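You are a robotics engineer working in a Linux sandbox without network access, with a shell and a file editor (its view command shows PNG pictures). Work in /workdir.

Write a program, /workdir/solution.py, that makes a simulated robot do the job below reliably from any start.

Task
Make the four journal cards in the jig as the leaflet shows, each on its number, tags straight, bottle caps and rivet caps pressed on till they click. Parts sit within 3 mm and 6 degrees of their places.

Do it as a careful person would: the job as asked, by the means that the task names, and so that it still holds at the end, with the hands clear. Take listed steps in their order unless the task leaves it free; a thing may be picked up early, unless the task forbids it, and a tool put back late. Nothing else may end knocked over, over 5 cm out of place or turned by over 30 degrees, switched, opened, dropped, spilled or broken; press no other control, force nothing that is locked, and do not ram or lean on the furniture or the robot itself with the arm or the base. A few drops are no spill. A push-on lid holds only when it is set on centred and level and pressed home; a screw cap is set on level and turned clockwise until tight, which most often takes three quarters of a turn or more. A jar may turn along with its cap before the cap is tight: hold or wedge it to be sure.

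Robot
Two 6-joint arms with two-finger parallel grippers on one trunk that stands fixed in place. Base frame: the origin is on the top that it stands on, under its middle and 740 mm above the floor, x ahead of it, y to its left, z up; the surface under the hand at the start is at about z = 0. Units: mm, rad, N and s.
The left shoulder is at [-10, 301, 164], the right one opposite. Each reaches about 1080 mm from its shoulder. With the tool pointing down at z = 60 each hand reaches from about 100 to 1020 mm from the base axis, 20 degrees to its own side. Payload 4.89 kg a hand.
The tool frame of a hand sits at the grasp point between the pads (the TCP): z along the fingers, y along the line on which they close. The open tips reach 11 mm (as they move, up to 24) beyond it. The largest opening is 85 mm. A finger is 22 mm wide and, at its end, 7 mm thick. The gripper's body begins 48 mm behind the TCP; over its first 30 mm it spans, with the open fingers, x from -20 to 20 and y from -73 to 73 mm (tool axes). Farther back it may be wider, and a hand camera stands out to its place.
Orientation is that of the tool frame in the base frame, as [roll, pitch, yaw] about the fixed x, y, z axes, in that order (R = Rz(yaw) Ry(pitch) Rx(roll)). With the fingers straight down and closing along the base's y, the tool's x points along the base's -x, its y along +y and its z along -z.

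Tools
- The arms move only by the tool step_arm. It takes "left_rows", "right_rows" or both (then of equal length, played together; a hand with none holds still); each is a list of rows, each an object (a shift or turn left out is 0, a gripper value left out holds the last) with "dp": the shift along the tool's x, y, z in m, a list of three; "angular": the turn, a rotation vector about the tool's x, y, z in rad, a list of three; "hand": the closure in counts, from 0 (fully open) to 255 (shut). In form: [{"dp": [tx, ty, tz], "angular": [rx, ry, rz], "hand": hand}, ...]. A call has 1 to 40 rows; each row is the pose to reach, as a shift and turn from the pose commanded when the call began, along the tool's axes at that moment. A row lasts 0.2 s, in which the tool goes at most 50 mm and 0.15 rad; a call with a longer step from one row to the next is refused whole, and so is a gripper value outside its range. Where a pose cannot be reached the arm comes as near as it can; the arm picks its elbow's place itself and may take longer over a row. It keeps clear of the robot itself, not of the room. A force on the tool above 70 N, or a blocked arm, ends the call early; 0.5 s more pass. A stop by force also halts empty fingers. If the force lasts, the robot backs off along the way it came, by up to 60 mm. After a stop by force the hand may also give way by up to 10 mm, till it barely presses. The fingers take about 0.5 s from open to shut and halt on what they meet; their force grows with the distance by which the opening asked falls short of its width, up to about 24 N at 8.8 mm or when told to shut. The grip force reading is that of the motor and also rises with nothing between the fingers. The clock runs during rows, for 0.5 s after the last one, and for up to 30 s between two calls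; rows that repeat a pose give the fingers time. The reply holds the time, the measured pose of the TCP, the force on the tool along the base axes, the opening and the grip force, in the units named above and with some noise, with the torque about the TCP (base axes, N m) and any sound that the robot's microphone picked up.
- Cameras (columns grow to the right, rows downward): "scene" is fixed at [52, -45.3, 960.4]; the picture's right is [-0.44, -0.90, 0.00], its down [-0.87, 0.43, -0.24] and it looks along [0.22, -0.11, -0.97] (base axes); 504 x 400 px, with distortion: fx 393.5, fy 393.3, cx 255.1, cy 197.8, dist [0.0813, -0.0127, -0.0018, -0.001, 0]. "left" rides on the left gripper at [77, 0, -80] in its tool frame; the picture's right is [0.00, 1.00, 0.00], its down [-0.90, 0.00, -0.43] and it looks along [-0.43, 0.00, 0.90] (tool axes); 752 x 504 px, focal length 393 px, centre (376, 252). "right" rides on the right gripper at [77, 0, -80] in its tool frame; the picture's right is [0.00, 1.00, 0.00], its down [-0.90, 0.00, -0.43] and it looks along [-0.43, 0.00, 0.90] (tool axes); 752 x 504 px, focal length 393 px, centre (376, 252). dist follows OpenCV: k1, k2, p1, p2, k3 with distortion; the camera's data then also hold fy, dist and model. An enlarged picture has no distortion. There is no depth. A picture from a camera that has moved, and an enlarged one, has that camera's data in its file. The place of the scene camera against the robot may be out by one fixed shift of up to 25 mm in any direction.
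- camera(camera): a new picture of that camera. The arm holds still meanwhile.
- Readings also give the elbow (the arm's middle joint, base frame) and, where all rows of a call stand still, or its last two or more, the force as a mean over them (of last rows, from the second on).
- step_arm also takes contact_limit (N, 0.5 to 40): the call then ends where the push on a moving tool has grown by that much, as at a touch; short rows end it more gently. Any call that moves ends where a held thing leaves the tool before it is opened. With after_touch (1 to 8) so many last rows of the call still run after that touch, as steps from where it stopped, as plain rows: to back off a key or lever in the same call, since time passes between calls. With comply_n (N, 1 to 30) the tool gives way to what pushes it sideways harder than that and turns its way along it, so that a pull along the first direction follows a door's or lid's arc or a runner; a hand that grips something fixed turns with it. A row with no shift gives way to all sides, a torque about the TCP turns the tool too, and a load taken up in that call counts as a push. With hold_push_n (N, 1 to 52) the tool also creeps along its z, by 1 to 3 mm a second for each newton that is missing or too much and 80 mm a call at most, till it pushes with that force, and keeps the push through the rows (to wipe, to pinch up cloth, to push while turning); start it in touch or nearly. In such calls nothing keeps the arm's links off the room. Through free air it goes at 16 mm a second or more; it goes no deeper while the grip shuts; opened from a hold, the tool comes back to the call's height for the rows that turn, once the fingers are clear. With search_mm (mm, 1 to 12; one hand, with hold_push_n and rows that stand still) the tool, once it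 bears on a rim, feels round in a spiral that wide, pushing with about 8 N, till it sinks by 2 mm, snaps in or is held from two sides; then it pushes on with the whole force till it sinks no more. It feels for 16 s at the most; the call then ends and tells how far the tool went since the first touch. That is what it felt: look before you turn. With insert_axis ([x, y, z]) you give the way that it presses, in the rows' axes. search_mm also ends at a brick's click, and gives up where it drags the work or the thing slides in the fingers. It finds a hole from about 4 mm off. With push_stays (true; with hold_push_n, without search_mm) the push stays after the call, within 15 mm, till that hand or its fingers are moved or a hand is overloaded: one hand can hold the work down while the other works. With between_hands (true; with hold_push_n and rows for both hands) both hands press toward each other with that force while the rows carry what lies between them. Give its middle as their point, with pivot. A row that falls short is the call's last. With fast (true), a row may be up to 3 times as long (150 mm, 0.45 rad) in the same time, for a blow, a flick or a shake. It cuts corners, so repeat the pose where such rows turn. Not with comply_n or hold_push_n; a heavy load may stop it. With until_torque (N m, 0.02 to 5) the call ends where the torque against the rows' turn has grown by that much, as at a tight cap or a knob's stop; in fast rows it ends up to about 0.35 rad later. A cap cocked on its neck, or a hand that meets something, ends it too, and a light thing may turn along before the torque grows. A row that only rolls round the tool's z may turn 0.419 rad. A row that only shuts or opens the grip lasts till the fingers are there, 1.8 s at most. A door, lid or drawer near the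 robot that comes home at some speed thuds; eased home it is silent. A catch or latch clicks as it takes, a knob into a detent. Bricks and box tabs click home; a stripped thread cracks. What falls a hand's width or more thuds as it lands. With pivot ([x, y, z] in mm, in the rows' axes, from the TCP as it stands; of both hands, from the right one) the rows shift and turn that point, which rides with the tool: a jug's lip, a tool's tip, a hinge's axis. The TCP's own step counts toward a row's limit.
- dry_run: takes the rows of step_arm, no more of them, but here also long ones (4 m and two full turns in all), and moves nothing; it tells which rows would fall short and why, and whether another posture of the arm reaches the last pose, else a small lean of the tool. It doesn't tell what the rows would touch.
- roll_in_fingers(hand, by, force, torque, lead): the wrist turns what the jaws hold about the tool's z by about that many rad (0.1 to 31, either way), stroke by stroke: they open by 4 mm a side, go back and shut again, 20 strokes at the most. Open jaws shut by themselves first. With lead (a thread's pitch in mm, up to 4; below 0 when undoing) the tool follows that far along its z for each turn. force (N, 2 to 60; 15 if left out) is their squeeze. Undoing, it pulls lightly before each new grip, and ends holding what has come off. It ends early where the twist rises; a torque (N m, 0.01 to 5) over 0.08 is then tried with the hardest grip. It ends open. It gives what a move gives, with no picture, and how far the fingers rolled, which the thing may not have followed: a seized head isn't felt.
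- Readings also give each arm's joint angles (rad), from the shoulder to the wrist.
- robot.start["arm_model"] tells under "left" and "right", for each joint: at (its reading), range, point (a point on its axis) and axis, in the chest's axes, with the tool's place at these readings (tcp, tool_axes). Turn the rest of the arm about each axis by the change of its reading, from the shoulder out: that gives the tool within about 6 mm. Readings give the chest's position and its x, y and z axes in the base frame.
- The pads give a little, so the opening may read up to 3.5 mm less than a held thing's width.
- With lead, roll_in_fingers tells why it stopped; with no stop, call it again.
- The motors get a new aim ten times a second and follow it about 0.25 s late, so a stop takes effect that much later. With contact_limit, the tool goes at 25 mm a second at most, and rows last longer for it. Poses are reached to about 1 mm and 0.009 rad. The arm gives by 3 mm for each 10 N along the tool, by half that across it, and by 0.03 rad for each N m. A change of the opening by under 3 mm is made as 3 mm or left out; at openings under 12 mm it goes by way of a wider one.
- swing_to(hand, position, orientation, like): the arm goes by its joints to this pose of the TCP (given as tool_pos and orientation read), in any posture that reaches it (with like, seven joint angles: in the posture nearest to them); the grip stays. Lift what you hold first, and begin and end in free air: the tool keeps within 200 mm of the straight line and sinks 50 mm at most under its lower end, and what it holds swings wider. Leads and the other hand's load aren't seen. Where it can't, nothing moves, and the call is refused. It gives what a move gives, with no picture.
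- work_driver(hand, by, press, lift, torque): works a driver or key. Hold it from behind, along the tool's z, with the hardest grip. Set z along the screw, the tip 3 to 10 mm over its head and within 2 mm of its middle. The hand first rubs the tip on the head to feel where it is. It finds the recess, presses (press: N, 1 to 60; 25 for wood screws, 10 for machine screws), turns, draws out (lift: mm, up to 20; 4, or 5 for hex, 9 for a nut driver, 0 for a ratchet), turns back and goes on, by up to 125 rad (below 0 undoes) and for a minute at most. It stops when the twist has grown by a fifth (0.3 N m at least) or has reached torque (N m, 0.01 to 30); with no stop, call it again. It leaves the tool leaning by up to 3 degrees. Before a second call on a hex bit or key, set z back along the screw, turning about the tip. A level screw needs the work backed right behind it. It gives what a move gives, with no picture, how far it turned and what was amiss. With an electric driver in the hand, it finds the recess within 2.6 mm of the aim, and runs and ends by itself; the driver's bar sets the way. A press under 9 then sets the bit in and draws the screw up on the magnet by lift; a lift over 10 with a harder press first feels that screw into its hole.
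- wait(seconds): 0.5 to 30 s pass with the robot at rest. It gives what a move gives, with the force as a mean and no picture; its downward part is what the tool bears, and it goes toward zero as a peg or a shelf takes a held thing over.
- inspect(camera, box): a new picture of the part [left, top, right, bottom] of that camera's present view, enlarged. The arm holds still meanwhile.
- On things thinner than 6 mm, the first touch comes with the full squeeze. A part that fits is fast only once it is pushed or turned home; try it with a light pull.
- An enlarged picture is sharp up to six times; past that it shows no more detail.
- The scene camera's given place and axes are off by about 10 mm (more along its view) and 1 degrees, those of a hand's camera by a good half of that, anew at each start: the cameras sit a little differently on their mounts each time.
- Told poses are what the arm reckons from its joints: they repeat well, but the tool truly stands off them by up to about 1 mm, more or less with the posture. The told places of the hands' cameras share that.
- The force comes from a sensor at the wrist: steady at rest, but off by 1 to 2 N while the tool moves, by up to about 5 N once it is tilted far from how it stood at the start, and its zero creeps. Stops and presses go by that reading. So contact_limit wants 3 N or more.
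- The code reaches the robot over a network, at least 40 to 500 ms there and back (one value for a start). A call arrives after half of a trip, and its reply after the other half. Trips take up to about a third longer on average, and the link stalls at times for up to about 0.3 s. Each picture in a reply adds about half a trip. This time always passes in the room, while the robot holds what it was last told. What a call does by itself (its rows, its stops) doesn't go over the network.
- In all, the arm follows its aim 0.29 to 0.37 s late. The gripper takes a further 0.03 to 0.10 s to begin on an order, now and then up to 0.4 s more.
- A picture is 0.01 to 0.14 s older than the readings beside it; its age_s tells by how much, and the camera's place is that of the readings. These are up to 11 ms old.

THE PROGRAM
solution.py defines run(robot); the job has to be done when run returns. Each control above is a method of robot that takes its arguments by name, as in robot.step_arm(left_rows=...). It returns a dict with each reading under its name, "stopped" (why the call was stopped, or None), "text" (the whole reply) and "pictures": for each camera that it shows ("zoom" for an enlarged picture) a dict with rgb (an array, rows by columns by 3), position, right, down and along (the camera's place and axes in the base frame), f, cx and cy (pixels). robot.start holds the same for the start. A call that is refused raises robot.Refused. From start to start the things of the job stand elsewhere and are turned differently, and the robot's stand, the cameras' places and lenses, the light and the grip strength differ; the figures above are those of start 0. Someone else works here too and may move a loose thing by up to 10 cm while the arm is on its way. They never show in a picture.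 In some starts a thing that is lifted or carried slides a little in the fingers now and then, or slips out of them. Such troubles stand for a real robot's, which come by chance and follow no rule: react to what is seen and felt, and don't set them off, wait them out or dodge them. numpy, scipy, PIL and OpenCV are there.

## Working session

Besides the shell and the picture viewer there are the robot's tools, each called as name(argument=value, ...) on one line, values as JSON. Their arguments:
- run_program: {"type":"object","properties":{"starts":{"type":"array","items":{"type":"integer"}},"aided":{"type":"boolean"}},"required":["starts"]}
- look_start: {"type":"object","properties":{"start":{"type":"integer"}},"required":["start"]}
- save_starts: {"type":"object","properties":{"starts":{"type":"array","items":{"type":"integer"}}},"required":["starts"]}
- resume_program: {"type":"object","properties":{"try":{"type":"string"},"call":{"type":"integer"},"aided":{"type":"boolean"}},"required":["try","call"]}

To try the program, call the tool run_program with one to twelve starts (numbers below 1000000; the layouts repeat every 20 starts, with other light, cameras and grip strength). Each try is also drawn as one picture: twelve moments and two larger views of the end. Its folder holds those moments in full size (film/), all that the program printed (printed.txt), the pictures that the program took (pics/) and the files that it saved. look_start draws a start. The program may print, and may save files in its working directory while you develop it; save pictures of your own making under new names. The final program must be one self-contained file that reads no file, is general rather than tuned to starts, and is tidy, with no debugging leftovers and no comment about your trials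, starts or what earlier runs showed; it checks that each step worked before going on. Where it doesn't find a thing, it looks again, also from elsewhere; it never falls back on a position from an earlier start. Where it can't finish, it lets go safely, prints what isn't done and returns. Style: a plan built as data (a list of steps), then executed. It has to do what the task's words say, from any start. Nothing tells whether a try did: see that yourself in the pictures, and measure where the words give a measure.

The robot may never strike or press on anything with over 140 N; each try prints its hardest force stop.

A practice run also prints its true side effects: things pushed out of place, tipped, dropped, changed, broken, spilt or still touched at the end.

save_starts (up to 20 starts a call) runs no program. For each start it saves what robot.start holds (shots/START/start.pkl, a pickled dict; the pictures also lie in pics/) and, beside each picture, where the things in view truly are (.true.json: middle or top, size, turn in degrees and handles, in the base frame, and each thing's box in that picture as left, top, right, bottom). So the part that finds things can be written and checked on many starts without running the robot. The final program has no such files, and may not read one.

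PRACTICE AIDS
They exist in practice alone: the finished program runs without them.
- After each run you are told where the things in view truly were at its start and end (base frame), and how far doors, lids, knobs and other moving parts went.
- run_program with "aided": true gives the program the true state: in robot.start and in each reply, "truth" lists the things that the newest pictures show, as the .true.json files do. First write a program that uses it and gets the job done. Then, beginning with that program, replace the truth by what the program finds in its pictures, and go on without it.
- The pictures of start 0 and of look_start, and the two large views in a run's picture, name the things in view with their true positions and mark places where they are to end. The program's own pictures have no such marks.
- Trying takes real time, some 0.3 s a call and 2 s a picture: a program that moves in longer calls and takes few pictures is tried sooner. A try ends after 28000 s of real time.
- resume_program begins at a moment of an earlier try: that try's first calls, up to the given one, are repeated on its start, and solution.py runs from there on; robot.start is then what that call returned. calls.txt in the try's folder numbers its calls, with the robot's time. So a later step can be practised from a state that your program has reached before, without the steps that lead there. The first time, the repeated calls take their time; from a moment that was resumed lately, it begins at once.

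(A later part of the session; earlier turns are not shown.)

```bash
cd /workdir && cat src/h_cell.py
```

```text
# ---------------------------------------------------------------- the workplace

TABLE = block((-400, -2000, -200), (1500, 2000, 0))
MAST = [block((-50, -32, 0), (48, 32, 135)), Solid(Pose(np.array([-6.0, 0, 0]), rot([0, -0.1, 0])), (88, 88, 1000), True),
        block((-130, -100, 900), (105, 40, 1100))]
WORK = block((-400, -2000, -200), (1500, 2000, 46))
CLUTTER_HEIGHT = 125.0
WALL_GAP = 3.5          # between the table's edge and the wall
TILE = np.array([105.0, 130.0])
SIDE_STEPS = [(-62, 0, -25), (-35, 60, -25), (-35, -60, -25), (0, 70, -20), (0, -70, -20), (40, 0, -30), (0, 0, -110)]
CALIBRATION_VIEWS = [(120, 300, 20), (60, 220, -20), (0, 300, 20), (0, 300, -20),      # heading, distance, aside
                     (-60, 220, 20), (-120, 300, -20), (-180, 220, 0)]


def corners(centre, half):
    return centre + np.array(list(itertools.product(*((-h, h) for h in np.broadcast_to(half, 2)), (0, 15))))


def frame(thing, pose=None):
    """Points that take in a thing with some room round it."""
    return (pose or thing.pose) @ corners(0, np.array(thing.kind.size[:2]) / 2 + 12)


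class Cell:
    """The two hands and what is known of the things round them."""

    def __init__(self, robot):
        self.hands = [Hand(robot, 'right'), Hand(robot, 'left')]
        self.active = self.hands[0]
        self.tall = [*MAST, block((150, -2000, 0), (1500, 2000, CLUTTER_HEIGHT))]
        self.low = [TABLE]
        self.pockets = {}
        self.loose = []
        self.placed = {}
        self.stands = []
        self.tiles = []
        self.viewpoints = []
        self.phantoms = []

    # ---- getting about

    def solids(self, without=None):
        things = [*self.pockets.values(), *self.loose, *self.placed.values()]
        return self.low + [solid for thing in things if thing is not without for solid in solids_of(thing)]

    def near(self, point, reach, without=None):
        return [solid for solid in self.solids(without)
                if np.hypot(*(solid.pose.p - point)[:2]) < reach + np.hypot(*solid.size[:2]) / 2]

    def cover(self, thing):
        """The solids that may hide a thing's edges."""
        return [solid for solid in self.near(thing.pose.p, thing.kind.radius + 15, thing)
                if solid.pose.p[2] + solid.size[2] > thing.pose.p[2] + 2.5]

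    def obstacles(self, hand, solids=(WORK,), parked=True, margin=ARM_GAP):
        """What a hand has to avoid: the tall things, the other arm and these solids."""
        other, = (one for one in self.hands if one is not hand)
        return Obstacles([*self.tall, *solids], other.bulk(other.home if parked else other.pose, margin))

    def fly(self, hand, goal, gap=None):
        hand.rise()
        route = hand.route(goal, hand.gap if gap is None else gap, self.obstacles(hand, parked=False))
        if route is None:
            raise Trouble(f'the {hand.side} arm has no free way')
        hand.trail = [hand.aim] + route[2::4]
        hand.follow(route, gap)

    def park(self, hand):
        if hand.aim.apart(hand.home)[0] > 5:
            self.fly(hand, hand.home)

    def travel(self, hand, goal, gap=None):
        if hand is not self.active:
            self.park(self.active)
            self.active = hand
        self.fly(hand, goal, gap)

    def vantages(self, hand, point, distance, wanted_aside=0):
        """Free poses from which a hand's camera faces a point, each with its cost and heading."""
        options = [(abs(lean + 8) / 20 + abs(aside - wanted_aside) / 15, heading,
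                    vantage(pointing(heading * DEG, lean * DEG), point, distance, 17 * DEG, aside * DEG))
                   for heading in range(0, 360, 30) for lean in (0, -15, 15, 30) for aside in (0, -20, 20)]
        room = hand.clearance([pose for *_, pose in options], OPEN, self.obstacles(hand, margin=50)).min(axis=0)
        return [(cost + max(0, 50 - free) / 25, *rest) for (cost, *rest), free in zip(options, room) if free > 12]

    def look(self, point, half, distance):
        """A shot of the surroundings of a point, from a place that has not been used for it yet."""
        used = [eye for target, eye in self.viewpoints if np.linalg.norm(target - point) < 30]
        samples = np.vstack([corners(point, half * share)[::2] for share in (0.2, 0.6)])
        options = []
        for hand in self.hands:
            for cost, heading, pose in self.vantages(hand, point, distance) if hand.aligned else ():
                repeats = sum(max(0, 1 - 2 * np.linalg.norm(pose @ CAMERA_MOUNT.p - eye) / distance) for eye in used)
                cost += 6 * hand.hidden(pose, samples, self.tall) + 5 * repeats + 0.5 * (heading % 180 != 0)
                options.append((cost + 0.2 * hand.effort(pose) + (hand is not self.active), hand, pose))
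        if not options:
            raise Trouble('there is no free view')
        _, hand, pose = min(options, key=lambda option: option[0])
        self.viewpoints.append((point, pose @ CAMERA_MOUNT.p))
        self.travel(hand, pose, OPEN)
        shot = hand.shoot(corners(point, half))
        shot.blockers += self.tall
        return shot

    # ---- the first survey

    def survey(self):
        for hand in self.hands:
            hand.follow([hand.aim])
            self.park(hand)
        overview, jig = self.overview()
        self.find_walls(overview, jig)
        for hand in self.hands:
            self.align(hand, jig, overview)
        if not self.pockets:
            raise Trouble('the pockets of the jig cannot be made out')
        self.find_back_wall()
        self.scan()
        self.find_boards(overview)

    def overview(self):
        for hand, heading in itertools.product(self.hands, (0, 25, -25)):
            self.travel(hand, Pose(hand.home.p + [70, 0, 0], pointing(heading * DEG)), OPEN)
            shot = hand.shoot()
            pose = find_jig(shot)
            if pose is not None:
                return shot, Thing(POCKETS, pose)
        raise Trouble('the jig is nowhere to be seen')

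    def find_walls(self, shot, jig):
        """Set out the side wall, the leaning leaflet with the wall behind it, and the clutter on the left."""
        x, y, _ = jig.pose.p
        wall, _ = find_border(shot, Pose.flat(400, y - 420, 0, -np.pi / 2), (220, 0), 500, False)
        side = Solid(wall @ Pose.flat(200 + WALL_GAP, 0, 0), (400, 3000, 1500))
        shot.blockers.append(side)
        edge, _ = find_border(shot, Pose.flat(x + 200, y, 0), (100, 150), LEAFLET_WIDTH, True)
        shot.blockers.pop()
        slope = Pose(np.zeros(3), rot([0, -LEAFLET_SLOPE, 0]))
        leaflet = Solid(edge @ slope @ Pose.flat(LEAFLET_LENGTH / 2, 0, -10), (LEAFLET_LENGTH, LEAFLET_WIDTH + 4, 10))
        back = edge.p[0] + LEAFLET_LENGTH * np.cos(LEAFLET_SLOPE)
        self.tall = [*MAST, side, leaflet, block((back, -2000, 0), (1500, 2000, 1500)),
                     block((150, y + 400, 0), (back, 2000, CLUTTER_HEIGHT)),
                     block((edge.p[0] - 40, y + 410, 0), (back, 2000, 280))]
        xs = np.arange(x - 165, back - TILE[0] / 2, 2 * TILE[0])
        ys = np.linspace(wall.p[1] + TILE[1] - 10, y + 400 - TILE[1], 1 + int((y + 400 - wall.p[1]) / TILE[1] / 2))
        self.tiles = [np.array([min(u, edge.p[0] - 50) if abs(v - edge.p[1]) < 200 else u, v, 0])
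                      for k, v in enumerate(ys) for u in xs[::(-1) ** k]]

    def find_back_wall(self):
        """Move the wall behind the leaflet back to where the table ends, if that shows beside the leaflet."""
        side, _, back = self.tall[len(MAST):][:3]
        guess = Pose.flat(back.pose.p[0] - back.size[0] / 2 + 20, side.pose.p[1] + side.size[0] / 2 + 41, 0)
        self.tiles.append(guess.p - [110, -40, 0])
        with suppress(Trouble):
            shot = self.look(guess.p - [45, 0, 0], 90, 430)
            shot.blockers.remove(back)
            end, contrast = find_border(shot, guess, (50, 0), 56, False)
            if contrast > 0.5:
                back.pose = back.pose.shifted([end.p[0] - guess.p[0] + 16, 0, 0])

    def align(self, hand, jig, overview):
        """Calibrate a hand's camera on the empty jig; the first hand also reads the pockets' numbers."""
        shots, seen = [], Thing(POCKETS, jig.pose)
        for first in (0, 30):
            for heading, distance, aside in CALIBRATION_VIEWS:
                options = [(cost + abs(wrap(other - heading - first, 360)) / 20, pose)
                           for cost, other, pose in self.vantages(hand, jig.top, distance, aside)]
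                with suppress(Trouble, ValueError):
                    self.travel(hand, min(options, key=lambda option: option[0])[1], OPEN)
                    shots.append(hand.shoot(corners(jig.top, (70, 95))))
            hand.aligned = min(align_camera(hand, shots, seen) for _ in range(3)) < 0.35
            if hand.aligned:
                break
        if not hand.aligned:
            return
        pockets = [Thing(POCKET, seen.pose @ Pose.flat(*place, 0)) for place in POCKET_PLACES]
        hand.white = np.median(np.vstack([tint(shot, pocket, 16) for shot in shots for pocket in pockets]), axis=0)
        if not self.pockets:
            jig.pose = seen.pose
            for pocket in pockets:
                read_number(max(shots, key=lambda shot: read_number(shot, pocket, *POCKET_DIGIT)), pocket, *POCKET_DIGIT)
                self.pockets[pocket.label] = pocket
            self.low += solids_of(Thing(PLATE, jig.pose.shifted(-PLATE.height * UP)))
        if hand is overview.hand:
            self.find_walls(overview, jig)

    def scan(self):
        """Look over the whole table for the parts as they are laid out."""
        shots = []
        for tile in self.tiles:
            with suppress(Trouble):
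                shots.append((tile, self.look(tile, TILE + 50, 430)))
        for (kind, way), (tile, shot) in itertools.product(HANDLING.items(), shots):
            for part in spot(shot, kind, at_height(tile, way.lying), TILE + 5):
                part.rough = not way.stand
                if self.note(part, shot) and way.stand:
                    self.stands.append((kind, part.pose))
                    self.low.append(Solid(Pose(at_height(part.pose.p, 0), part.pose.R), (*way.stand, way.lying), kind.round))

    def find_boards(self, shot):
        for board, kinds in ((REST, (CARD, TAG)), (BOARD, (DAISY, CAP))):
            parts = [part for part in self.loose if part.kind in kinds]
            if parts:
                centre = at_height(np.mean([part.pose.p for part in parts], axis=0), 0)
                thing = Thing(board, seek(shot, board, centre, 50, 2.5, np.arange(-104, -75) * DEG)[0][0])
                fit(thing, [shot], LEVEL, 4)
                self.low += solids_of(thing)
                for part in parts:
                    part.pose = part.pose if part.kind.period else Pose(part.pose.p, thing.pose.R)

    # ---- keeping track of the parts

    def note(self, part, shot):
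        """Add a part to the loose ones unless what the shot shows there is a thing already known."""
        ray = (part.middle - shot.pose.p) / np.linalg.norm(part.middle - shot.pose.p)
        for other in [*self.loose, *self.placed.values()]:
            aside = np.linalg.norm(np.cross(other.middle - shot.pose.p, ray))
            if other.kind is part.kind and aside < 0.7 * part.kind.size[1]:
                return False
            if other.kind is CAP and part.kind is RIVET and aside < CAP.radius:
                return False
        self.loose = [other for other in self.loose if part.label is None or str(other) != str(part)] + [part]
        return True

    def search(self, kind, label, origin):
        """Look for a missing part: first round the place where it was last, then all over the table."""
        origin = at_height(origin, 0)
        tiles = sorted(self.tiles, key=lambda tile: np.linalg.norm(tile - origin))
        views = [(origin, 55, 240), (origin, 115, 380), (origin, 70, 280)] + [(tile, TILE + 5, 430) for tile in tiles]
        for thorough, (point, reach, distance) in itertools.product((False, True), views):
            try:
                shot = self.look(point, reach + kind.radius, distance)
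            except Trouble:
                continue
            ways = [(z, False) for z in (2, 12, 22)] + [(z, True) for z in (8, 20) if distance < 300 and kind is not RIVET]
            for part in (part for z, leaning in ways for part in spot(shot, kind, at_height(point, z), reach, leaning)):
                doubtful = any(np.hypot(*(part.pose.p - place)[:2]) < 8 for place in self.phantoms)
                if part.label == label and (thorough or not doubtful) and self.note(part, shot):
                    part.rough = True
                    return part
        raise Missing(f'a {kind.name} cannot be found')

    def examine(self, part):
        """Look at a part from two sides to see how it lies; tells whether it is there."""
        self.viewpoints = []
        return self.locate(part, [self.look(part.middle, part.kind.radius + 22, 240) for _ in range(2)])

    def view_twice(self, hand, thing, tool, gap=None):
        """Shots of a thing: from off to one side of a tool pose, if there is room, and then hovering over it."""
        hover = hovering(tool)
        sides = [hovering(hover @ Pose(np.array(offset, float))) for offset in SIDE_STEPS]
        room = hand.clearance(sides, gap or hand.gap, self.obstacles(hand)).min(axis=0)
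        shots = []
        for pose in [sides[np.argmax(np.minimum(room, 8))]] * int(room.max() > 0) + [hover]:
            self.travel(hand, pose, gap)
            shots.append(hand.shoot(np.vstack([frame(thing), frame(hand.load, hand.carried)])
                                    if hand.load and pose is hover else frame(thing)))
        return shots

    def pin_down(self, thing, shots):
        """Fit a level thing from several starts, since its edges may run close to others; gives the share found."""
        start, trials = thing.pose, []
        for offset in ((0, 0), (1.2, 1.2), (1.2, -1.2), (-1.2, 1.2), (-1.2, -1.2)):
            thing.pose = start @ Pose.flat(*offset, 0)
            trials.append((fit(thing, shots, LEVEL, 1 if any(offset) else 3, self.cover(thing)), thing.pose))
        share, thing.pose = max(trials, key=lambda trial: trial[0])
        return share

    def capped(self, part):
        """Whether a tag's eyelet, by which it is known, is under a rivet cap."""
        return any(kind is RIVET and self.placed.get((TAG, number)) is part for kind, number in self.placed)

    def locate(self, part, shots):
        """Fit a part to shots, at whatever height and tilt it lies; tells whether it is there.

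        Level poses on the known surfaces come first, and free ones have to fit clearly better.
        """
        kind, cover, foot = part.kind, self.cover(part), part.middle[2] - part.kind.height / 2
        resting = [[spun(yaw) @ kind.stance(tilt)] for tilt in kind.tilts
                   for yaw in np.arange(0, 360, 30 if 0 < tilt < np.pi else 360) * DEG]
        surfaces = {round(solid.pose.p[2] + solid.size[2], 1) for solid in self.near(part.middle, 12, part)}
        trials = [(z, resting, LEVEL) for z in sorted(surfaces, key=lambda z: abs(z - foot))]
        trials += [(z, *free) for z in (foot, 6, 16, 28) for free in ((resting, UPRIGHT), (resting[:1] + LEANINGS, LOOSE))]
        share, best = 0, part
        for z, groups, slack in trials:
            if share > (0.85 if slack is LEVEL else 0.66):
                break
            cell = (1.2 if kind is CARD else 0.6) * (1.4 if slack is LOOSE else 1)
            for stances, shot in itertools.product(groups, shots):
                (start, _), = seek(shot, kind, at_height(part.middle, z), 14, cell, stances=stances)
                trial = Thing(kind, start, part.label)
                if slack is not LEVEL and fit(trial, [shot], slack, 3.5, cover) < 0.4:
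                    continue
                merit = fit(trial, shots, slack, 2.5, cover, 0.5) - 0.12 * (slack is not LEVEL)
                if merit > share and trial.middle[2] > kind.height / 2 - 1:
                    if self.capped(part) or any(recognise(one, trial) for one in shots[::-1]):
                        share, best = merit, trial
        if share < 0.42:
            return False
        twist = part.pose.R.T @ best.pose.R
        if not kind.period and abs(np.cos(best.pose.tilt)) > 0.5:
            best.pose = best.pose @ spun(np.arctan2(twist[0, 1] - twist[1, 0], twist[0, 0] + twist[1, 1]))
        part.pose, part.label, part.rough = best.pose, best.label, False
        return True
```

```bash
cd /workdir && cat src/e_shot.py; cat dev/dbg.py
```

```text
# ---------------------------------------------------------------- pictures

class Shot:
    """A picture of a hand camera, with what stood in front of that camera."""

    def __init__(self, picture, hand, blockers, load=()):
        self.rgb = np.asarray(picture['rgb'], np.float32)
        self.tone = cv2.GaussianBlur(np.sqrt(self.rgb + 4), (0, 0), 0.7)
        axes = np.array([picture[name] for name in ('right', 'down', 'along')], float).T
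        self.told = Pose(np.array(picture['position'], float), Rotation.from_matrix(axes).as_matrix())
        self.focal = picture['f']
        self.middle = np.array([picture['cx'], picture['cy']]) - 0.5
        self.hand, self.blockers, self.load = hand, blockers, load
        self.noise = np.median(np.linalg.norm(self.tone[:, 2:] - self.tone[:, :-2], axis=2)) / 2

    @property
    def pose(self):
        return self.told @ self.hand.correction

    def project(self, points):
        local = self.pose.inverse() @ points
        return self.middle + self.focal * local[..., :2] / np.maximum(local[..., 2:], 1)

    def pixel_size(self, point):
        return (self.pose.inverse() @ point)[..., 2] / self.focal

    def shows(self, points, blockers=()):
        """Which points lie in the picture with nothing known in front of them."""
        pixels = self.project(points)
        free = ((pixels > 2) & (pixels < np.array(self.rgb.shape[1::-1]) - 3)).all(axis=-1)
        for solid in [*self.blockers, *blockers]:
            into = solid.pose.inverse()
            eye = into @ self.pose.p
            rays = into @ points - eye + 1e-9
            half = np.array(solid.size) / 2
            low, high = (half * [-1, -1, 0] - eye) / rays, (half * [1, 1, 2] - eye) / rays
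            enters, leaves = np.minimum(low, high).max(axis=-1), np.maximum(low, high).min(axis=-1)
            free &= (enters > leaves) | (enters > 1) | (leaves < 0)
        return free

    @staticmethod
    def read(image, pixels):
        pixels = pixels.astype(np.float32)
        flat = pixels.reshape(len(pixels), -1, 2)
        values = cv2.remap(image, flat[..., 0], flat[..., 1], cv2.INTER_LINEAR, borderMode=cv2.BORDER_REPLICATE)
        return values.reshape(*pixels.shape[:-1], 3)

    def colours(self, points):
        return self.read(self.rgb, self.project(points))

    def patch(self, plane, half, cell):
        """The picture laid on a plane (rows along its x, columns along its y), and where that holds."""
        x, y = (np.arange(-round(h / cell), round(h / cell) + 1) * cell for h in half)
        points = plane @ np.stack(np.meshgrid(x, y, [0.0], indexing='ij'), axis=-1)[:, :, 0]
        blur = 0.4 * cell / max(self.pixel_size(plane.p), 1e-3)
        image = cv2.GaussianBlur(self.rgb, (0, 0), min(blur, 8)) if blur > 0.6 else self.rgb
        free = self.shows(points[::3, ::3]).astype(np.uint8)
        free = cv2.erode(cv2.resize(free, (len(y), len(x)), interpolation=cv2.INTER_NEAREST), np.ones((5, 5)))
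        return self.read(image, self.project(points)), free > 0

    def grain(self, plane, half, cell):
        """Directions of the edges on a plane, as complex numbers with twice their angle."""
        image, free = self.patch(plane, half, cell)
        tone = cv2.GaussianBlur(np.sqrt(image + 4), (0, 0), 0.7)
        slope = np.gradient(tone, axis=0) + 1j * np.gradient(tone, axis=1)
        power = (np.abs(slope) ** 2).sum(axis=2)
        floor = 6 * np.median(power[free]) + 0.002 if free.any() else 1
        return ndimage.gaussian_filter((slope ** 2).sum(axis=2) / (power + floor) * free, 0.6), free

    def outline(self, kind, pose):
        """The edges of a thing that face this camera, in the thing's frame."""
        eye = pose.inverse() @ self.pose.p
        if kind.period:
            rays = kind.rims[..., :3] - eye
            outward = np.cross(kind.rims[..., 3:], UP)
            outermost = np.argmax((rays * outward).sum(axis=2) / np.abs(rays[..., 2]), axis=0)
            rim = kind.rims[outermost, np.arange(len(outermost))]
            return np.vstack([kind.marks, rim[rim[:, 2] < kind.height]])
        cloud = kind.rims[..., :3].reshape(-1, 3)
        pixels = self.project(pose @ cloud)
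        hull = cv2.convexHull(pixels.astype(np.float32), returnPoints=False)[:, 0]
        hull = np.append(hull, hull[0])
        way = np.cumsum([0, *np.linalg.norm(np.diff(pixels[hull], axis=0), axis=1)])
        stops = np.linspace(0, way[-1], 97)
        places = np.stack([np.interp(stops, way, axis) for axis in cloud[hull].T], axis=1)
        along = places[2::2] - places[:-2:2]
        rim = np.hstack([places[1::2], along / (np.linalg.norm(along, axis=1, keepdims=True) + 1e-9)])
        return np.vstack([rim, kind.marks])

    def trace(self, thing, offset, reach, blockers=()):
        """Find a thing's edges near where its pose, shifted by an offset, puts them.

        Gives the points, the way across the edge at each (square to the line of sight),
        how far along that way the edge shows, and how clearly.
        """
        pose = thing.pose.shifted(offset)
        edges = self.outline(thing.kind, pose)
        blockers = blockers if thing is self.hand.load else [*blockers, *self.load]
        edges = edges[self.shows(pose @ edges[:, :3], blockers)]
        if len(edges) < 3:
            return np.empty((0, 3)), np.empty((0, 3)), np.empty(0), np.empty(0)
        seen = self.pose.inverse() @ pose
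        places, along = seen @ edges[:, :3], edges[:, 3:] @ seen.R.T
        across = np.cross(along, places)
        across /= np.linalg.norm(across, axis=1, keepdims=True)
        pixel = places[:, 2].mean() / self.focal
        blur = max(0.7 * pixel, reach / 8, 0.06)
        steps = np.arange(-round(2 * reach / blur) - 5, round(2 * reach / blur) + 6) * blur / 2
        points = (places[:, None, None] + steps[:, None, None] * across[:, None, None]
                  + np.linspace(-0.4, 0.4, 5)[:, None] * along[:, None, None])
        profile = self.read(self.tone, self.middle + self.focal * points[..., :2] / points[..., 2:]).mean(axis=2)
        rise = np.linalg.norm(ndimage.gaussian_filter1d(profile, 2, axis=1, order=1, mode='nearest'), axis=2)
        peaks = (rise >= np.roll(rise, 1, axis=1)) & (rise >= np.roll(rise, -1, axis=1))
        merit = np.sqrt(rise) * peaks * np.exp(-(steps / reach) ** 2)
        best, row = 1 + np.argmax(merit[:, 1:-1], axis=1), np.arange(len(edges))
        before, at, after = rise[row, best - 1], rise[row, best], rise[row, best + 1]
        shift = np.clip(0.5 * (before - after) / (before - 2 * at + after - 1e-9), -1, 1)
        contrast = 5 * at * peaks[row, best]
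        clarity = contrast ** 2 / (contrast ** 2 + (0.15 + 2 * self.noise) ** 2)
        return thing.pose @ edges[:, :3], across @ self.pose.R.T, steps[best] + shift * blur / 2, clarity


def seek(shot, kind, centre, reach, cell, yaws=None, count=1, stances=(spun(0),)):
    """The likeliest poses, with their scores, of a thing near centre and at its height, in any of these stances."""
    if yaws is None:
        yaws = np.linspace(0, kind.period, 1 + int(kind.period * kind.radius / cell / 2.5), endpoint=False)
    poses = [stance @ spun(yaw) for stance in stances for yaw in yaws]
    eye, outlines = shot.pose.p - centre, []
    for pose in poses:
        edges = kind.marks if len(kind.marks) else shot.outline(kind, pose.shifted(centre))
        rays = pose @ [edges[:, :3], edges[:, :3] + 0.1 * edges[:, 3:]] - eye
        outlines.append((eye + rays * (kind.height - eye[2]) / rays[..., 2:])[..., :2] / cell)
    size = int(np.abs(outlines).max()) + 2
    grain, _ = shot.grain(Pose(centre + kind.height * UP), np.broadcast_to(reach, 2) + size * cell, cell)
    grain = np.dstack([grain.real, grain.imag]).astype(np.float32)
    scores = []
    for places, ahead in outlines:
        doubled = 2 * np.arctan2(*(ahead - places).T[::-1]) + np.pi
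        template = np.zeros((2 * size + 1, 2 * size + 1, 2), np.float32)
        np.add.at(template, tuple(np.round(places).astype(int).T + size), np.stack([np.cos(doubled), np.sin(doubled)], 1))
        scores.append(cv2.matchTemplate(grain, template, cv2.TM_CCORR) / len(places))
    score = np.max(scores, axis=0)
    peaks = np.argwhere(score == ndimage.maximum_filter(score, int(min(kind.size[:2]) / cell / 2) * 2 + 1))
    peaks = sorted(map(tuple, peaks), key=lambda peak: -score[peak])[:count]
    return [(poses[np.argmax([one[peak] for one in scores])]
             .shifted(centre + at_height((peak - (np.array(score.shape) - 1) / 2) * cell, 0)), score[peak])
            for peak in peaks]


LEVEL = (5, 5, 0, 0, 0, 0.2)
UPRIGHT = (5, 5, 8, 0, 0, 0.2)
TILTED = (5, 5, 0, 0.15, 0.15, 0.2)
LOOSE = (5, 5, 8, 0.15, 0.15, 0.2)
LEANINGS = [[Pose(np.zeros(3), rot(turn(direction) @ [0, tilt * DEG, 0])) for tilt in (11, 22, 33, 44)]
            for direction in np.arange(8) * np.pi / 4]


def nudge(twist):
    return Pose(twist[:3], rot(twist[3:]))


def fit(thing, shots, slack, reach=2.0, blockers=(), play=0.0):
    """Move a thing till its edges lie on those in the shots; gives the share of them that was found.

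    slack is how far the thing may be out, along and about the base axes, and play is how far
    the first of two shots may disagree with the second.
    """
    stiffness, moved = (np.array([*slack, play, play, play]) + 1e-6) ** -2, np.zeros(9)
    finest = max(0.4, *(shot.pixel_size(thing.top) for shot in shots))
    for span in [*np.geomspace(max(reach, 2 * finest), finest, 5), finest]:
        rows, gaps, weights, shares = [], [], [], []
        for shot in shots:
            earlier = shot is not shots[-1]
            points, across, gap, clarity = shot.trace(thing, earlier * moved[6:], span, blockers)
            rows.append(np.hstack([across, np.cross(points - thing.middle, across), earlier * across]))
            gaps.append(gap)
            weights.append(clarity * 20 / (20 + len(gap)))
            shares.append(np.sum(clarity * (np.abs(gap) < 0.7 * span)) / max(len(gap), 24))
        rows, gaps, weights = np.vstack(rows), np.concatenate(gaps), np.concatenate(weights)
        step = np.zeros(9)
        for width in span * np.array([1, 0.6, 0.45, 0.4]):
            trust = weights / (1 + ((gaps - rows @ step) / width) ** 2) ** 2 / (0.3 * span) ** 2
            step = np.linalg.solve(rows.T * trust @ rows + np.diag(stiffness),
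                                   rows.T @ (trust * gaps) - moved * stiffness)
        moved += step
        thing.pose = Pose(thing.middle + step[:3], rot(step[3:6])) @ thing.pose.shifted(-thing.middle)
    return min(shares) * np.exp(-moved[6:] @ moved[6:] / 3.0 ** 2)


def read_digit(shot, plane, half):
    """The digit printed round a plane's origin, and how well it matches."""
    x, y = np.meshgrid((np.arange(32) - 15.5) / 16 * half[0], (23.5 - np.arange(48)) / 24 * half[1])
    if not shot.shows(plane @ np.dstack([x, y, 0 * x])[::8, ::8]).all():
        return None, 0
    matches = []
    for dx, dy in itertools.product((-0.7, 0, 0.7), repeat=2):
        light = shot.colours(plane @ np.dstack([x + dx, y + dy, 0 * x])).max(axis=2)
        ink = -np.minimum(light, np.percentile(light, 60)).reshape(12, 4, 8, 4).mean(axis=(1, 3)).ravel()
        ink = (ink - ink.mean()) / (ink.std() + 1)
        for digit, drawing in DIGITS.items():
            model = np.array(['.+#'.index(c) for c in drawing.replace(' ', '')])
            matches.append((np.mean(ink * (model - model.mean())) / model.std(), digit))
    return max(matches)[::-1]


def read_number(shot, thing, place, half):
    """Label a thing by its digit and turn its frame so that the digit is upright; gives the match."""
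    readings = [(read_digit(shot, pose @ Pose.flat(*place, thing.kind.height), half), pose)
                for pose in (thing.pose, thing.pose @ spun(np.pi))]
    (thing.label, match), thing.pose = max(
        readings, key=lambda reading: reading[0][1] + 0.1 * np.cos(reading[1].yaw + np.pi / 2))
    return match


def find_jig(shot):
    """The rough pose of the blue plate in a wide picture, or None."""
    plane, half, cell = Pose.flat(400, 0, PLATE.height), np.array([400, 900]), 3
    image, free = shot.patch(plane, half, cell)
    blue = ndimage.binary_closing(free & (image[..., 2] > 1.3 * image[..., 0] + 10))
    labels, count = ndimage.label(blue)
    for label in 1 + np.argsort(-np.bincount(labels.ravel())[1:])[:3]:
        middle, size, angle = cv2.minAreaRect(np.argwhere(labels == label).astype(np.float32))
        if np.allclose(sorted(size, reverse=True), np.divide(PLATE.size[:2], cell), rtol=0.13):
            yaw = angle * DEG + (size[0] < size[1]) * np.pi / 2
            place = (np.array(middle) - (np.array(blue.shape) - 1) / 2) * cell
            return plane @ Pose.flat(*place, 0, wrap(yaw + np.pi / 2, np.pi) - np.pi / 2)
    return None


def find_border(shot, guess, reach, length, ends):
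    """Where the wood of the table meets something paler, near a guess whose x points at that thing.

    With ends, wood is to show again past both ends of the border. Gives its pose and contrast.
    """
    cell, band = 2, 5
    template = np.ones((2 * band, round(length / cell) + 6 * band * ends), np.float32)
    template[band:, 3 * band * ends:template.shape[1] - 3 * band * ends] = -1
    half = np.add(reach, np.multiply(template.shape, cell / 2))
    best = (0, guess)
    for turns in (np.arange(-12, 13, 2), np.arange(-1.5, 2, 0.5)):
        for plane in [Pose(guess.p, best[1].R @ turn(angle * DEG)) for angle in turns]:
            image, free = shot.patch(plane, half, cell)
            wood = (image[..., 0] - image[..., 2]) / (image[..., 0] + image[..., 2] + 10)
            wood = (np.clip(wood - (np.percentile(wood[free], 85) - 0.2), -0.15, 0.15) * free if free.any() else 0 * wood)
            score = cv2.matchTemplate(wood.astype(np.float32), template, cv2.TM_CCORR) / template.size / 0.15
            peak = np.unravel_index(score.argmax(), score.shape)
            if score[peak] > best[0]:
                best = (score[peak], plane @ Pose.flat(*(peak - (np.array(score.shape) - 1) / 2) * cell, 0))
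    return best[::-1]


def align_camera(hand, shots, jig):
    """Find how a camera sits on its mount, and where the pockets are, from shots taken all round them.

    Gives the root mean square of what is left over.
    """
    sightings = []
    for shot in shots:
        yaws = jig.pose.yaw + np.arange(-5, 6) * DEG
        seen = Thing(POCKETS, seek(shot, POCKETS, jig.pose.p, 24, 1.5, yaws)[0][0])
        if fit(seen, [shot], LOOSE, 3) > 0.4:
            points = POCKETS.marks[::4, :3]
            points = points[shot.shows(seen.pose @ points)]
            sightings.append((shot.told, points, shot.pose.inverse() @ (seen.pose @ points)))
    if len(sightings) < 4:
        return np.inf

    def unpack(x):
        return nudge(x[:6]), jig.pose @ Pose.flat(x[6], x[7], 0, x[8])

    def misses(x):
        correction, pose = unpack(x)
        result = [0.2 * x[:6] / [10, 10, 10, 0.01, 0.01, 0.01]]
        for told, points, local in sightings:
            model = (told @ correction).inverse() @ (pose @ points)
            result.append((model[:, :2] * local[:, 2:] / model[:, 2:] - local[:, :2]).ravel())
        return np.concatenate(result)

    solution = optimize.least_squares(misses, np.zeros(9), x_scale='jac', loss='soft_l1', f_scale=0.3)
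    hand.correction, jig.pose = unpack(solution.x)
    return np.sqrt(np.mean(solution.fun ** 2))


def tint(shot, thing, radius, x=0.0):
    """The colours, white balanced, on what shows of a circle on top of a thing."""
    points = thing.pose @ ring(radius, thing.kind.height, x, 24)[:, :3]
    shown = shot.shows(points)
    return shot.colours(points[shown] if shown.any() else points) / shot.hand.white + 0.01


def sheen(shot, rivet):
    """The colours all over a rivet cap, however it lies."""
    upright = Thing(RIVET, Pose(rivet.middle - 8 * UP))
    return np.vstack([tint(shot, upright, radius) for radius in (0.8, 2, 3.2, 4.4)])


def recognise(shot, thing):
    """Whether a thing has the looks of its kind; cards and daisies get their label."""
    if thing.kind is CARD:
        return read_number(shot, thing, *CARD_DIGIT) > 0.6
    if thing.kind is DAISY:
        colour = np.median(tint(shot, thing, 9), axis=0)
        thing.label = min(DAISY_COLOURS, key=lambda name: np.linalg.norm(colour / colour[0] - DAISY_COLOURS[name]))
        thing.pose = thing.pose @ spun(wrap(thing.pose.yaw, DAISY.period) - thing.pose.yaw - np.pi / 2)
        return True
    if thing.kind is CAP:
        disc, skirt = (np.median(tint(shot, thing, radius), axis=0) for radius in (4, 9.5))
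        return disc[2] < 0.5 * disc[0] and skirt[2] > 1.2 * skirt[0]
    if thing.kind is TAG:
        eyelet, body = (np.median(tint(shot, thing, radius, TAG_HOLE), axis=0) for radius in (4, 6.2))
        return eyelet[1] < 0.66 * eyelet[0] and 0.7 < body[1] / body[0] < 1.05
    red, green, blue = np.median(sheen(shot, thing), axis=0)
    return green - blue > 0.37 * red


def spot(shot, kind, centre, reach, leaning=False):
    """The parts of a kind that a shot shows near centre and at about its height, the clearest first."""
    found, cell = [], 1.5 if kind is CARD else 1.0
    for pose, score in seek(shot, kind, centre, reach, cell, count=8, stances=sum(LEANINGS, []) if leaning else [spun(0)]):
        if score > 0.28:
            thing = Thing(kind, seek(shot, kind, pose.p, 4, 0.7 * cell, [0], stances=[Pose(np.zeros(3), pose.R)])[0][0])
            share, light = fit(thing, [shot], LOOSE if leaning else LEVEL, 2 + leaning), sheen(shot, thing)[:, 1]
            dull = kind is RIVET and light.max() < 1.45 * np.percentile(light, 15)
            if share > (0.62 if dull or leaning else 0.45) and recognise(shot, thing):
                found.append(thing)
    return found

import pickle, time, traceback, sys
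_run = run
def run(robot):
    np.set_printoptions(precision=2, suppress=True, linewidth=200)
    log = open('log.txt', 'w'); G = globals(); state = dict(n=0, t=0, cell=None, truth=None); shots = []; known = {}
    def say(*a): print(f"[{state['n']} {state['t']:.0f}s]", *a, file=log, flush=True)
    def fmt(P): return f'{P.p} yaw {P.yaw/DEG:.1f} tilt {np.arccos(np.clip(P.R[2, 2], -1, 1))/DEG:.1f}'
    def tfmt(t): return f"{t['name']} {t['centre']} yaw {t['yaw']} tilt {t.get('tilt')}"
    def truth_near(p, name=''):
        ts = [t for t in state['truth'] or [] if 'centre' in t and name.split()[0] in t['name']]
        return ' TRUE ' + tfmt(min(ts, key=lambda t: np.linalg.norm(t['centre'] - p))) if ts else ''
    class Spy:
        start, Refused = robot.start, robot.Refused
        def step_arm(s, **k):
            r = robot.step_arm(**k); state['n'] += 1; state['t'] = r['time_s']
            if r['stopped'] and 'as much as was asked' not in r['stopped']: say('   STOP', r['stopped'][:200])
            if r.get('heard'): say('   heard', r['heard'])
            for l in r['text'].split('\n'):
                if 'out of reach' in l: say('   ', l[:220])
            return r
        def inspect(s, **k):
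            state['n'] += 1; r = robot.inspect(**k); state['truth'] = r.get('truth'); return r
        def __getattr__(s, name):
            def call(**k):
                state['n'] += 1; return getattr(robot, name)(**k)
            return call
    def wrapm(owner, name, after=None, before=None):
        if owner is not None and not hasattr(owner, name): return
        old = G[name] if owner is None else getattr(owner, name)
        def new(*a, **k):
            b = before(*a, **k) if before else None
            r = old(*a, **k)
            if after: after(r, b, *a, **k)
            return r
        G.__setitem__(name, new) if owner is None else setattr(owner, name, new)
    def init(s, *a):
        Exception.__init__(s, *a); h = state['cell'].active; say('!! TROUBLE', type(s).__name__, *a, '| gap', h.gap, 'at', h.pose.p); state['troubles'] = state.get('troubles', 0) + 1
    Trouble.__init__ = init
    def keep(s, b, h, *a):
        s.index = len(shots)
        shots.append(dict(rgb=None, told=(s.told.p, s.told.R), f=s.focal, middle=s.middle, side=h.side, gap=h.gap, tool=(h.pose.p, h.pose.R),
                          load=h.load and (h.load.kind.name, h.carried.p, h.carried.R), n=state['n'], truth=state['truth']))
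    wrapm(Hand, 'shoot', keep)
    fits = []
    def onfit(r, b, t, sh, slack, *a):
        state['fit'] = r; fits.append((t.kind.name, [s.index for s in sh], slack, t.pose.p, t.pose.R, r, sys._getframe(2).f_code.co_name))
    wrapm(None, 'fit', onfit)
    def dump(name):
        c = state['cell']
        pickle.dump(dict(shots=shots, fits=fits, cal={h.side: (h.correction.p, h.correction.R, h.white) for h in c.hands}, tiles=c.tiles, ntall=len(c.tall),
                         things=[(t.kind.name, t.pose.p, t.pose.R, t.label) for t in c.loose + list(c.pockets.values()) + list(c.placed.values())],
                         solids=[(s.pose.p, s.pose.R, s.size, s.round) for s in c.tall + c.low]), open(name, 'wb'))
    wrapm(Cell, '__init__', lambda r, b, c, *a: state.update(cell=c))
    wrapm(Cell, 'align', lambda r, b, c, h, j, o: say('align', h.side, h.aligned, h.correction.p, rotvec(h.correction.R)*1000, fmt(j.pose)))
    wrapm(Cell, 'survey', lambda r, b, c: (dump('survey.pkl'), say('survey', [sum(p.kind is k for p in c.loose) for k in HANDLING], [p.pose.p[:2].round().tolist() for p in c.loose if p.kind is RIVET])))
    wrapm(Cell, 'search', lambda r, b, *a: say('  search found', r, fmt(r.pose), truth_near(r.pose.p, r.kind.name), 'shot', len(shots)-1))
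    wrapm(Cell, 'locate', lambda r, b, c, p, s: say('  locate', r, p, fmt(p.pose), 'was', b.p, 'shares', sorted([round(float(f[5]), 2) for f in fits[b.k:]])[::-1][:3], len(fits) - b.k, 'shots', [x.index for x in s], truth_near(p.pose.p, p.kind.name)),
          lambda c, p, s: (lambda P: (setattr(P, 'k', len(fits)), P)[1])(Pose(p.pose.p, p.pose.R)))
    wrapm(Fitter, 'perform', lambda r, b, f, s: r and say('== FAILED', s, r), lambda f, s: say('==', s, 'review' * s.review))
    def chosen(g, b, pl, part, seat):
        t = part.pose @ g.hold.tool
        say('  choose', g.hand.side, f"cost {g.cost:.1f} lean {180-t.tilt/DEG:.0f} cam {'up' if t.R[2,0]>0 else 'down'} yaw {t.yaw/DEG:.0f} depth {-tips_below(t, HANDLING[part.kind].width, part.pose.p[2]):.1f}",
            'grounded' * g.hold.grounded, 'direct' if g.goal else f'HAUL {g.haul}' if g.haul is not None else f'RELAY {g.hold.before/DEG:.0f}>{g.hold.after/DEG:.0f}', part.pose.p, f'cpu {time.process_time()-b:.1f}')
    wrapm(Planner, 'choose', chosen, lambda *a: time.process_time())
    wrapm(Planner, 'landing', lambda r, b, pl, h, s: say('  landing', fmt(r @ h.hold.tool.inverse())))
    wrapm(Fitter, 'pinch', lambda r, b, f, h, *a: say('  pinched gap', h.gap))
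    wrapm(Fitter, 'drag', lambda r, b, f, p, g: say('  dragged', g.haul, 'to', p.pose.p))
    wrapm(Cell, 'pin_down', lambda r, b, c, t, s: say('  base', t, fmt(t.pose), 'moved', t.pose.p - b.p, 'share', round(float(r), 2), 'shots', [x.index for x in s]), lambda c, t, s: t.pose)
    wrapm(Cell, 'find_back_wall', lambda r, b, c: say('back wall', c.tall[len(MAST)+2].pose.p[0] - c.tall[len(MAST)+2].size[0]/2, 'side', c.tall[len(MAST)].pose @ [-200, 0, 0], 'leaflet', c.tall[len(MAST)+1].pose @ [-LEAFLET_LENGTH/2, 0, 10], 'shot', len(shots)-1))
    def gauged(r, b, f, h, shot):
        say('  gauge d_tool', h.pose.R.T @ (h.carried.p - b.p), 'rot', h.pose.R.T @ rotvec(h.carried.R @ b.R.T)/DEG, 'shares', [round(float(x[5]), 2) for x in fits[b.k:]], 'shot', shot.index, 'carried', fmt(h.carried), truth_near(h.carried.p, h.load.kind.name))
    wrapm(Fitter, 'gauge', gauged, lambda f, h, s: (lambda P: (setattr(P, 'k', len(fits)), P)[1])(h.carried))
    wrapm(Hand, 'settle', lambda r, b, h, t, *a: state.update(settled=(h.pose.p - t.p, state['n'] - b)), lambda *a: state['n'])
    wrapm(Hand, 'feel', lambda r, b, h, t, lim, *a: say('  feel', lim, r, 'settled', *state['settled'], 'end', h.pose.p - t[-1].p, 'z', h.pose.p[2], 'F', h.force))
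    wrapm(Fitter, 'seated', lambda r, b, f, s, p, *a: np.linalg.norm(f.seat(s).p - p.pose.p) < 25 and say('  seated', r, fmt(f.seat(s).inverse() @ p.pose), 'share', round(float(state['fit']), 2), 'shot', len(shots)-1, truth_near(p.pose.p, p.kind.name)))
    t = time.time()
    try:
        _run(Spy())
        if 'truth' in robot.start:
            c = state['cell']; c.viewpoints = []; mid = np.mean([p.pose.p for p in c.pockets.values()], axis=0)
            s = c.look(mid, np.array([90, 110]), 330); c.park(c.active)
            for x in state['truth']:
                if 'centre' in x and np.abs(x['centre'] - mid)[:2].max() < 125: say('END', tfmt(x), x['foot_top_z'])
    except Exception: say(traceback.format_exc()); raise
    finally:
        dump('state.pkl')
        print('troubles', state.get('troubles', 0), 'real', round(time.time()-t))
```

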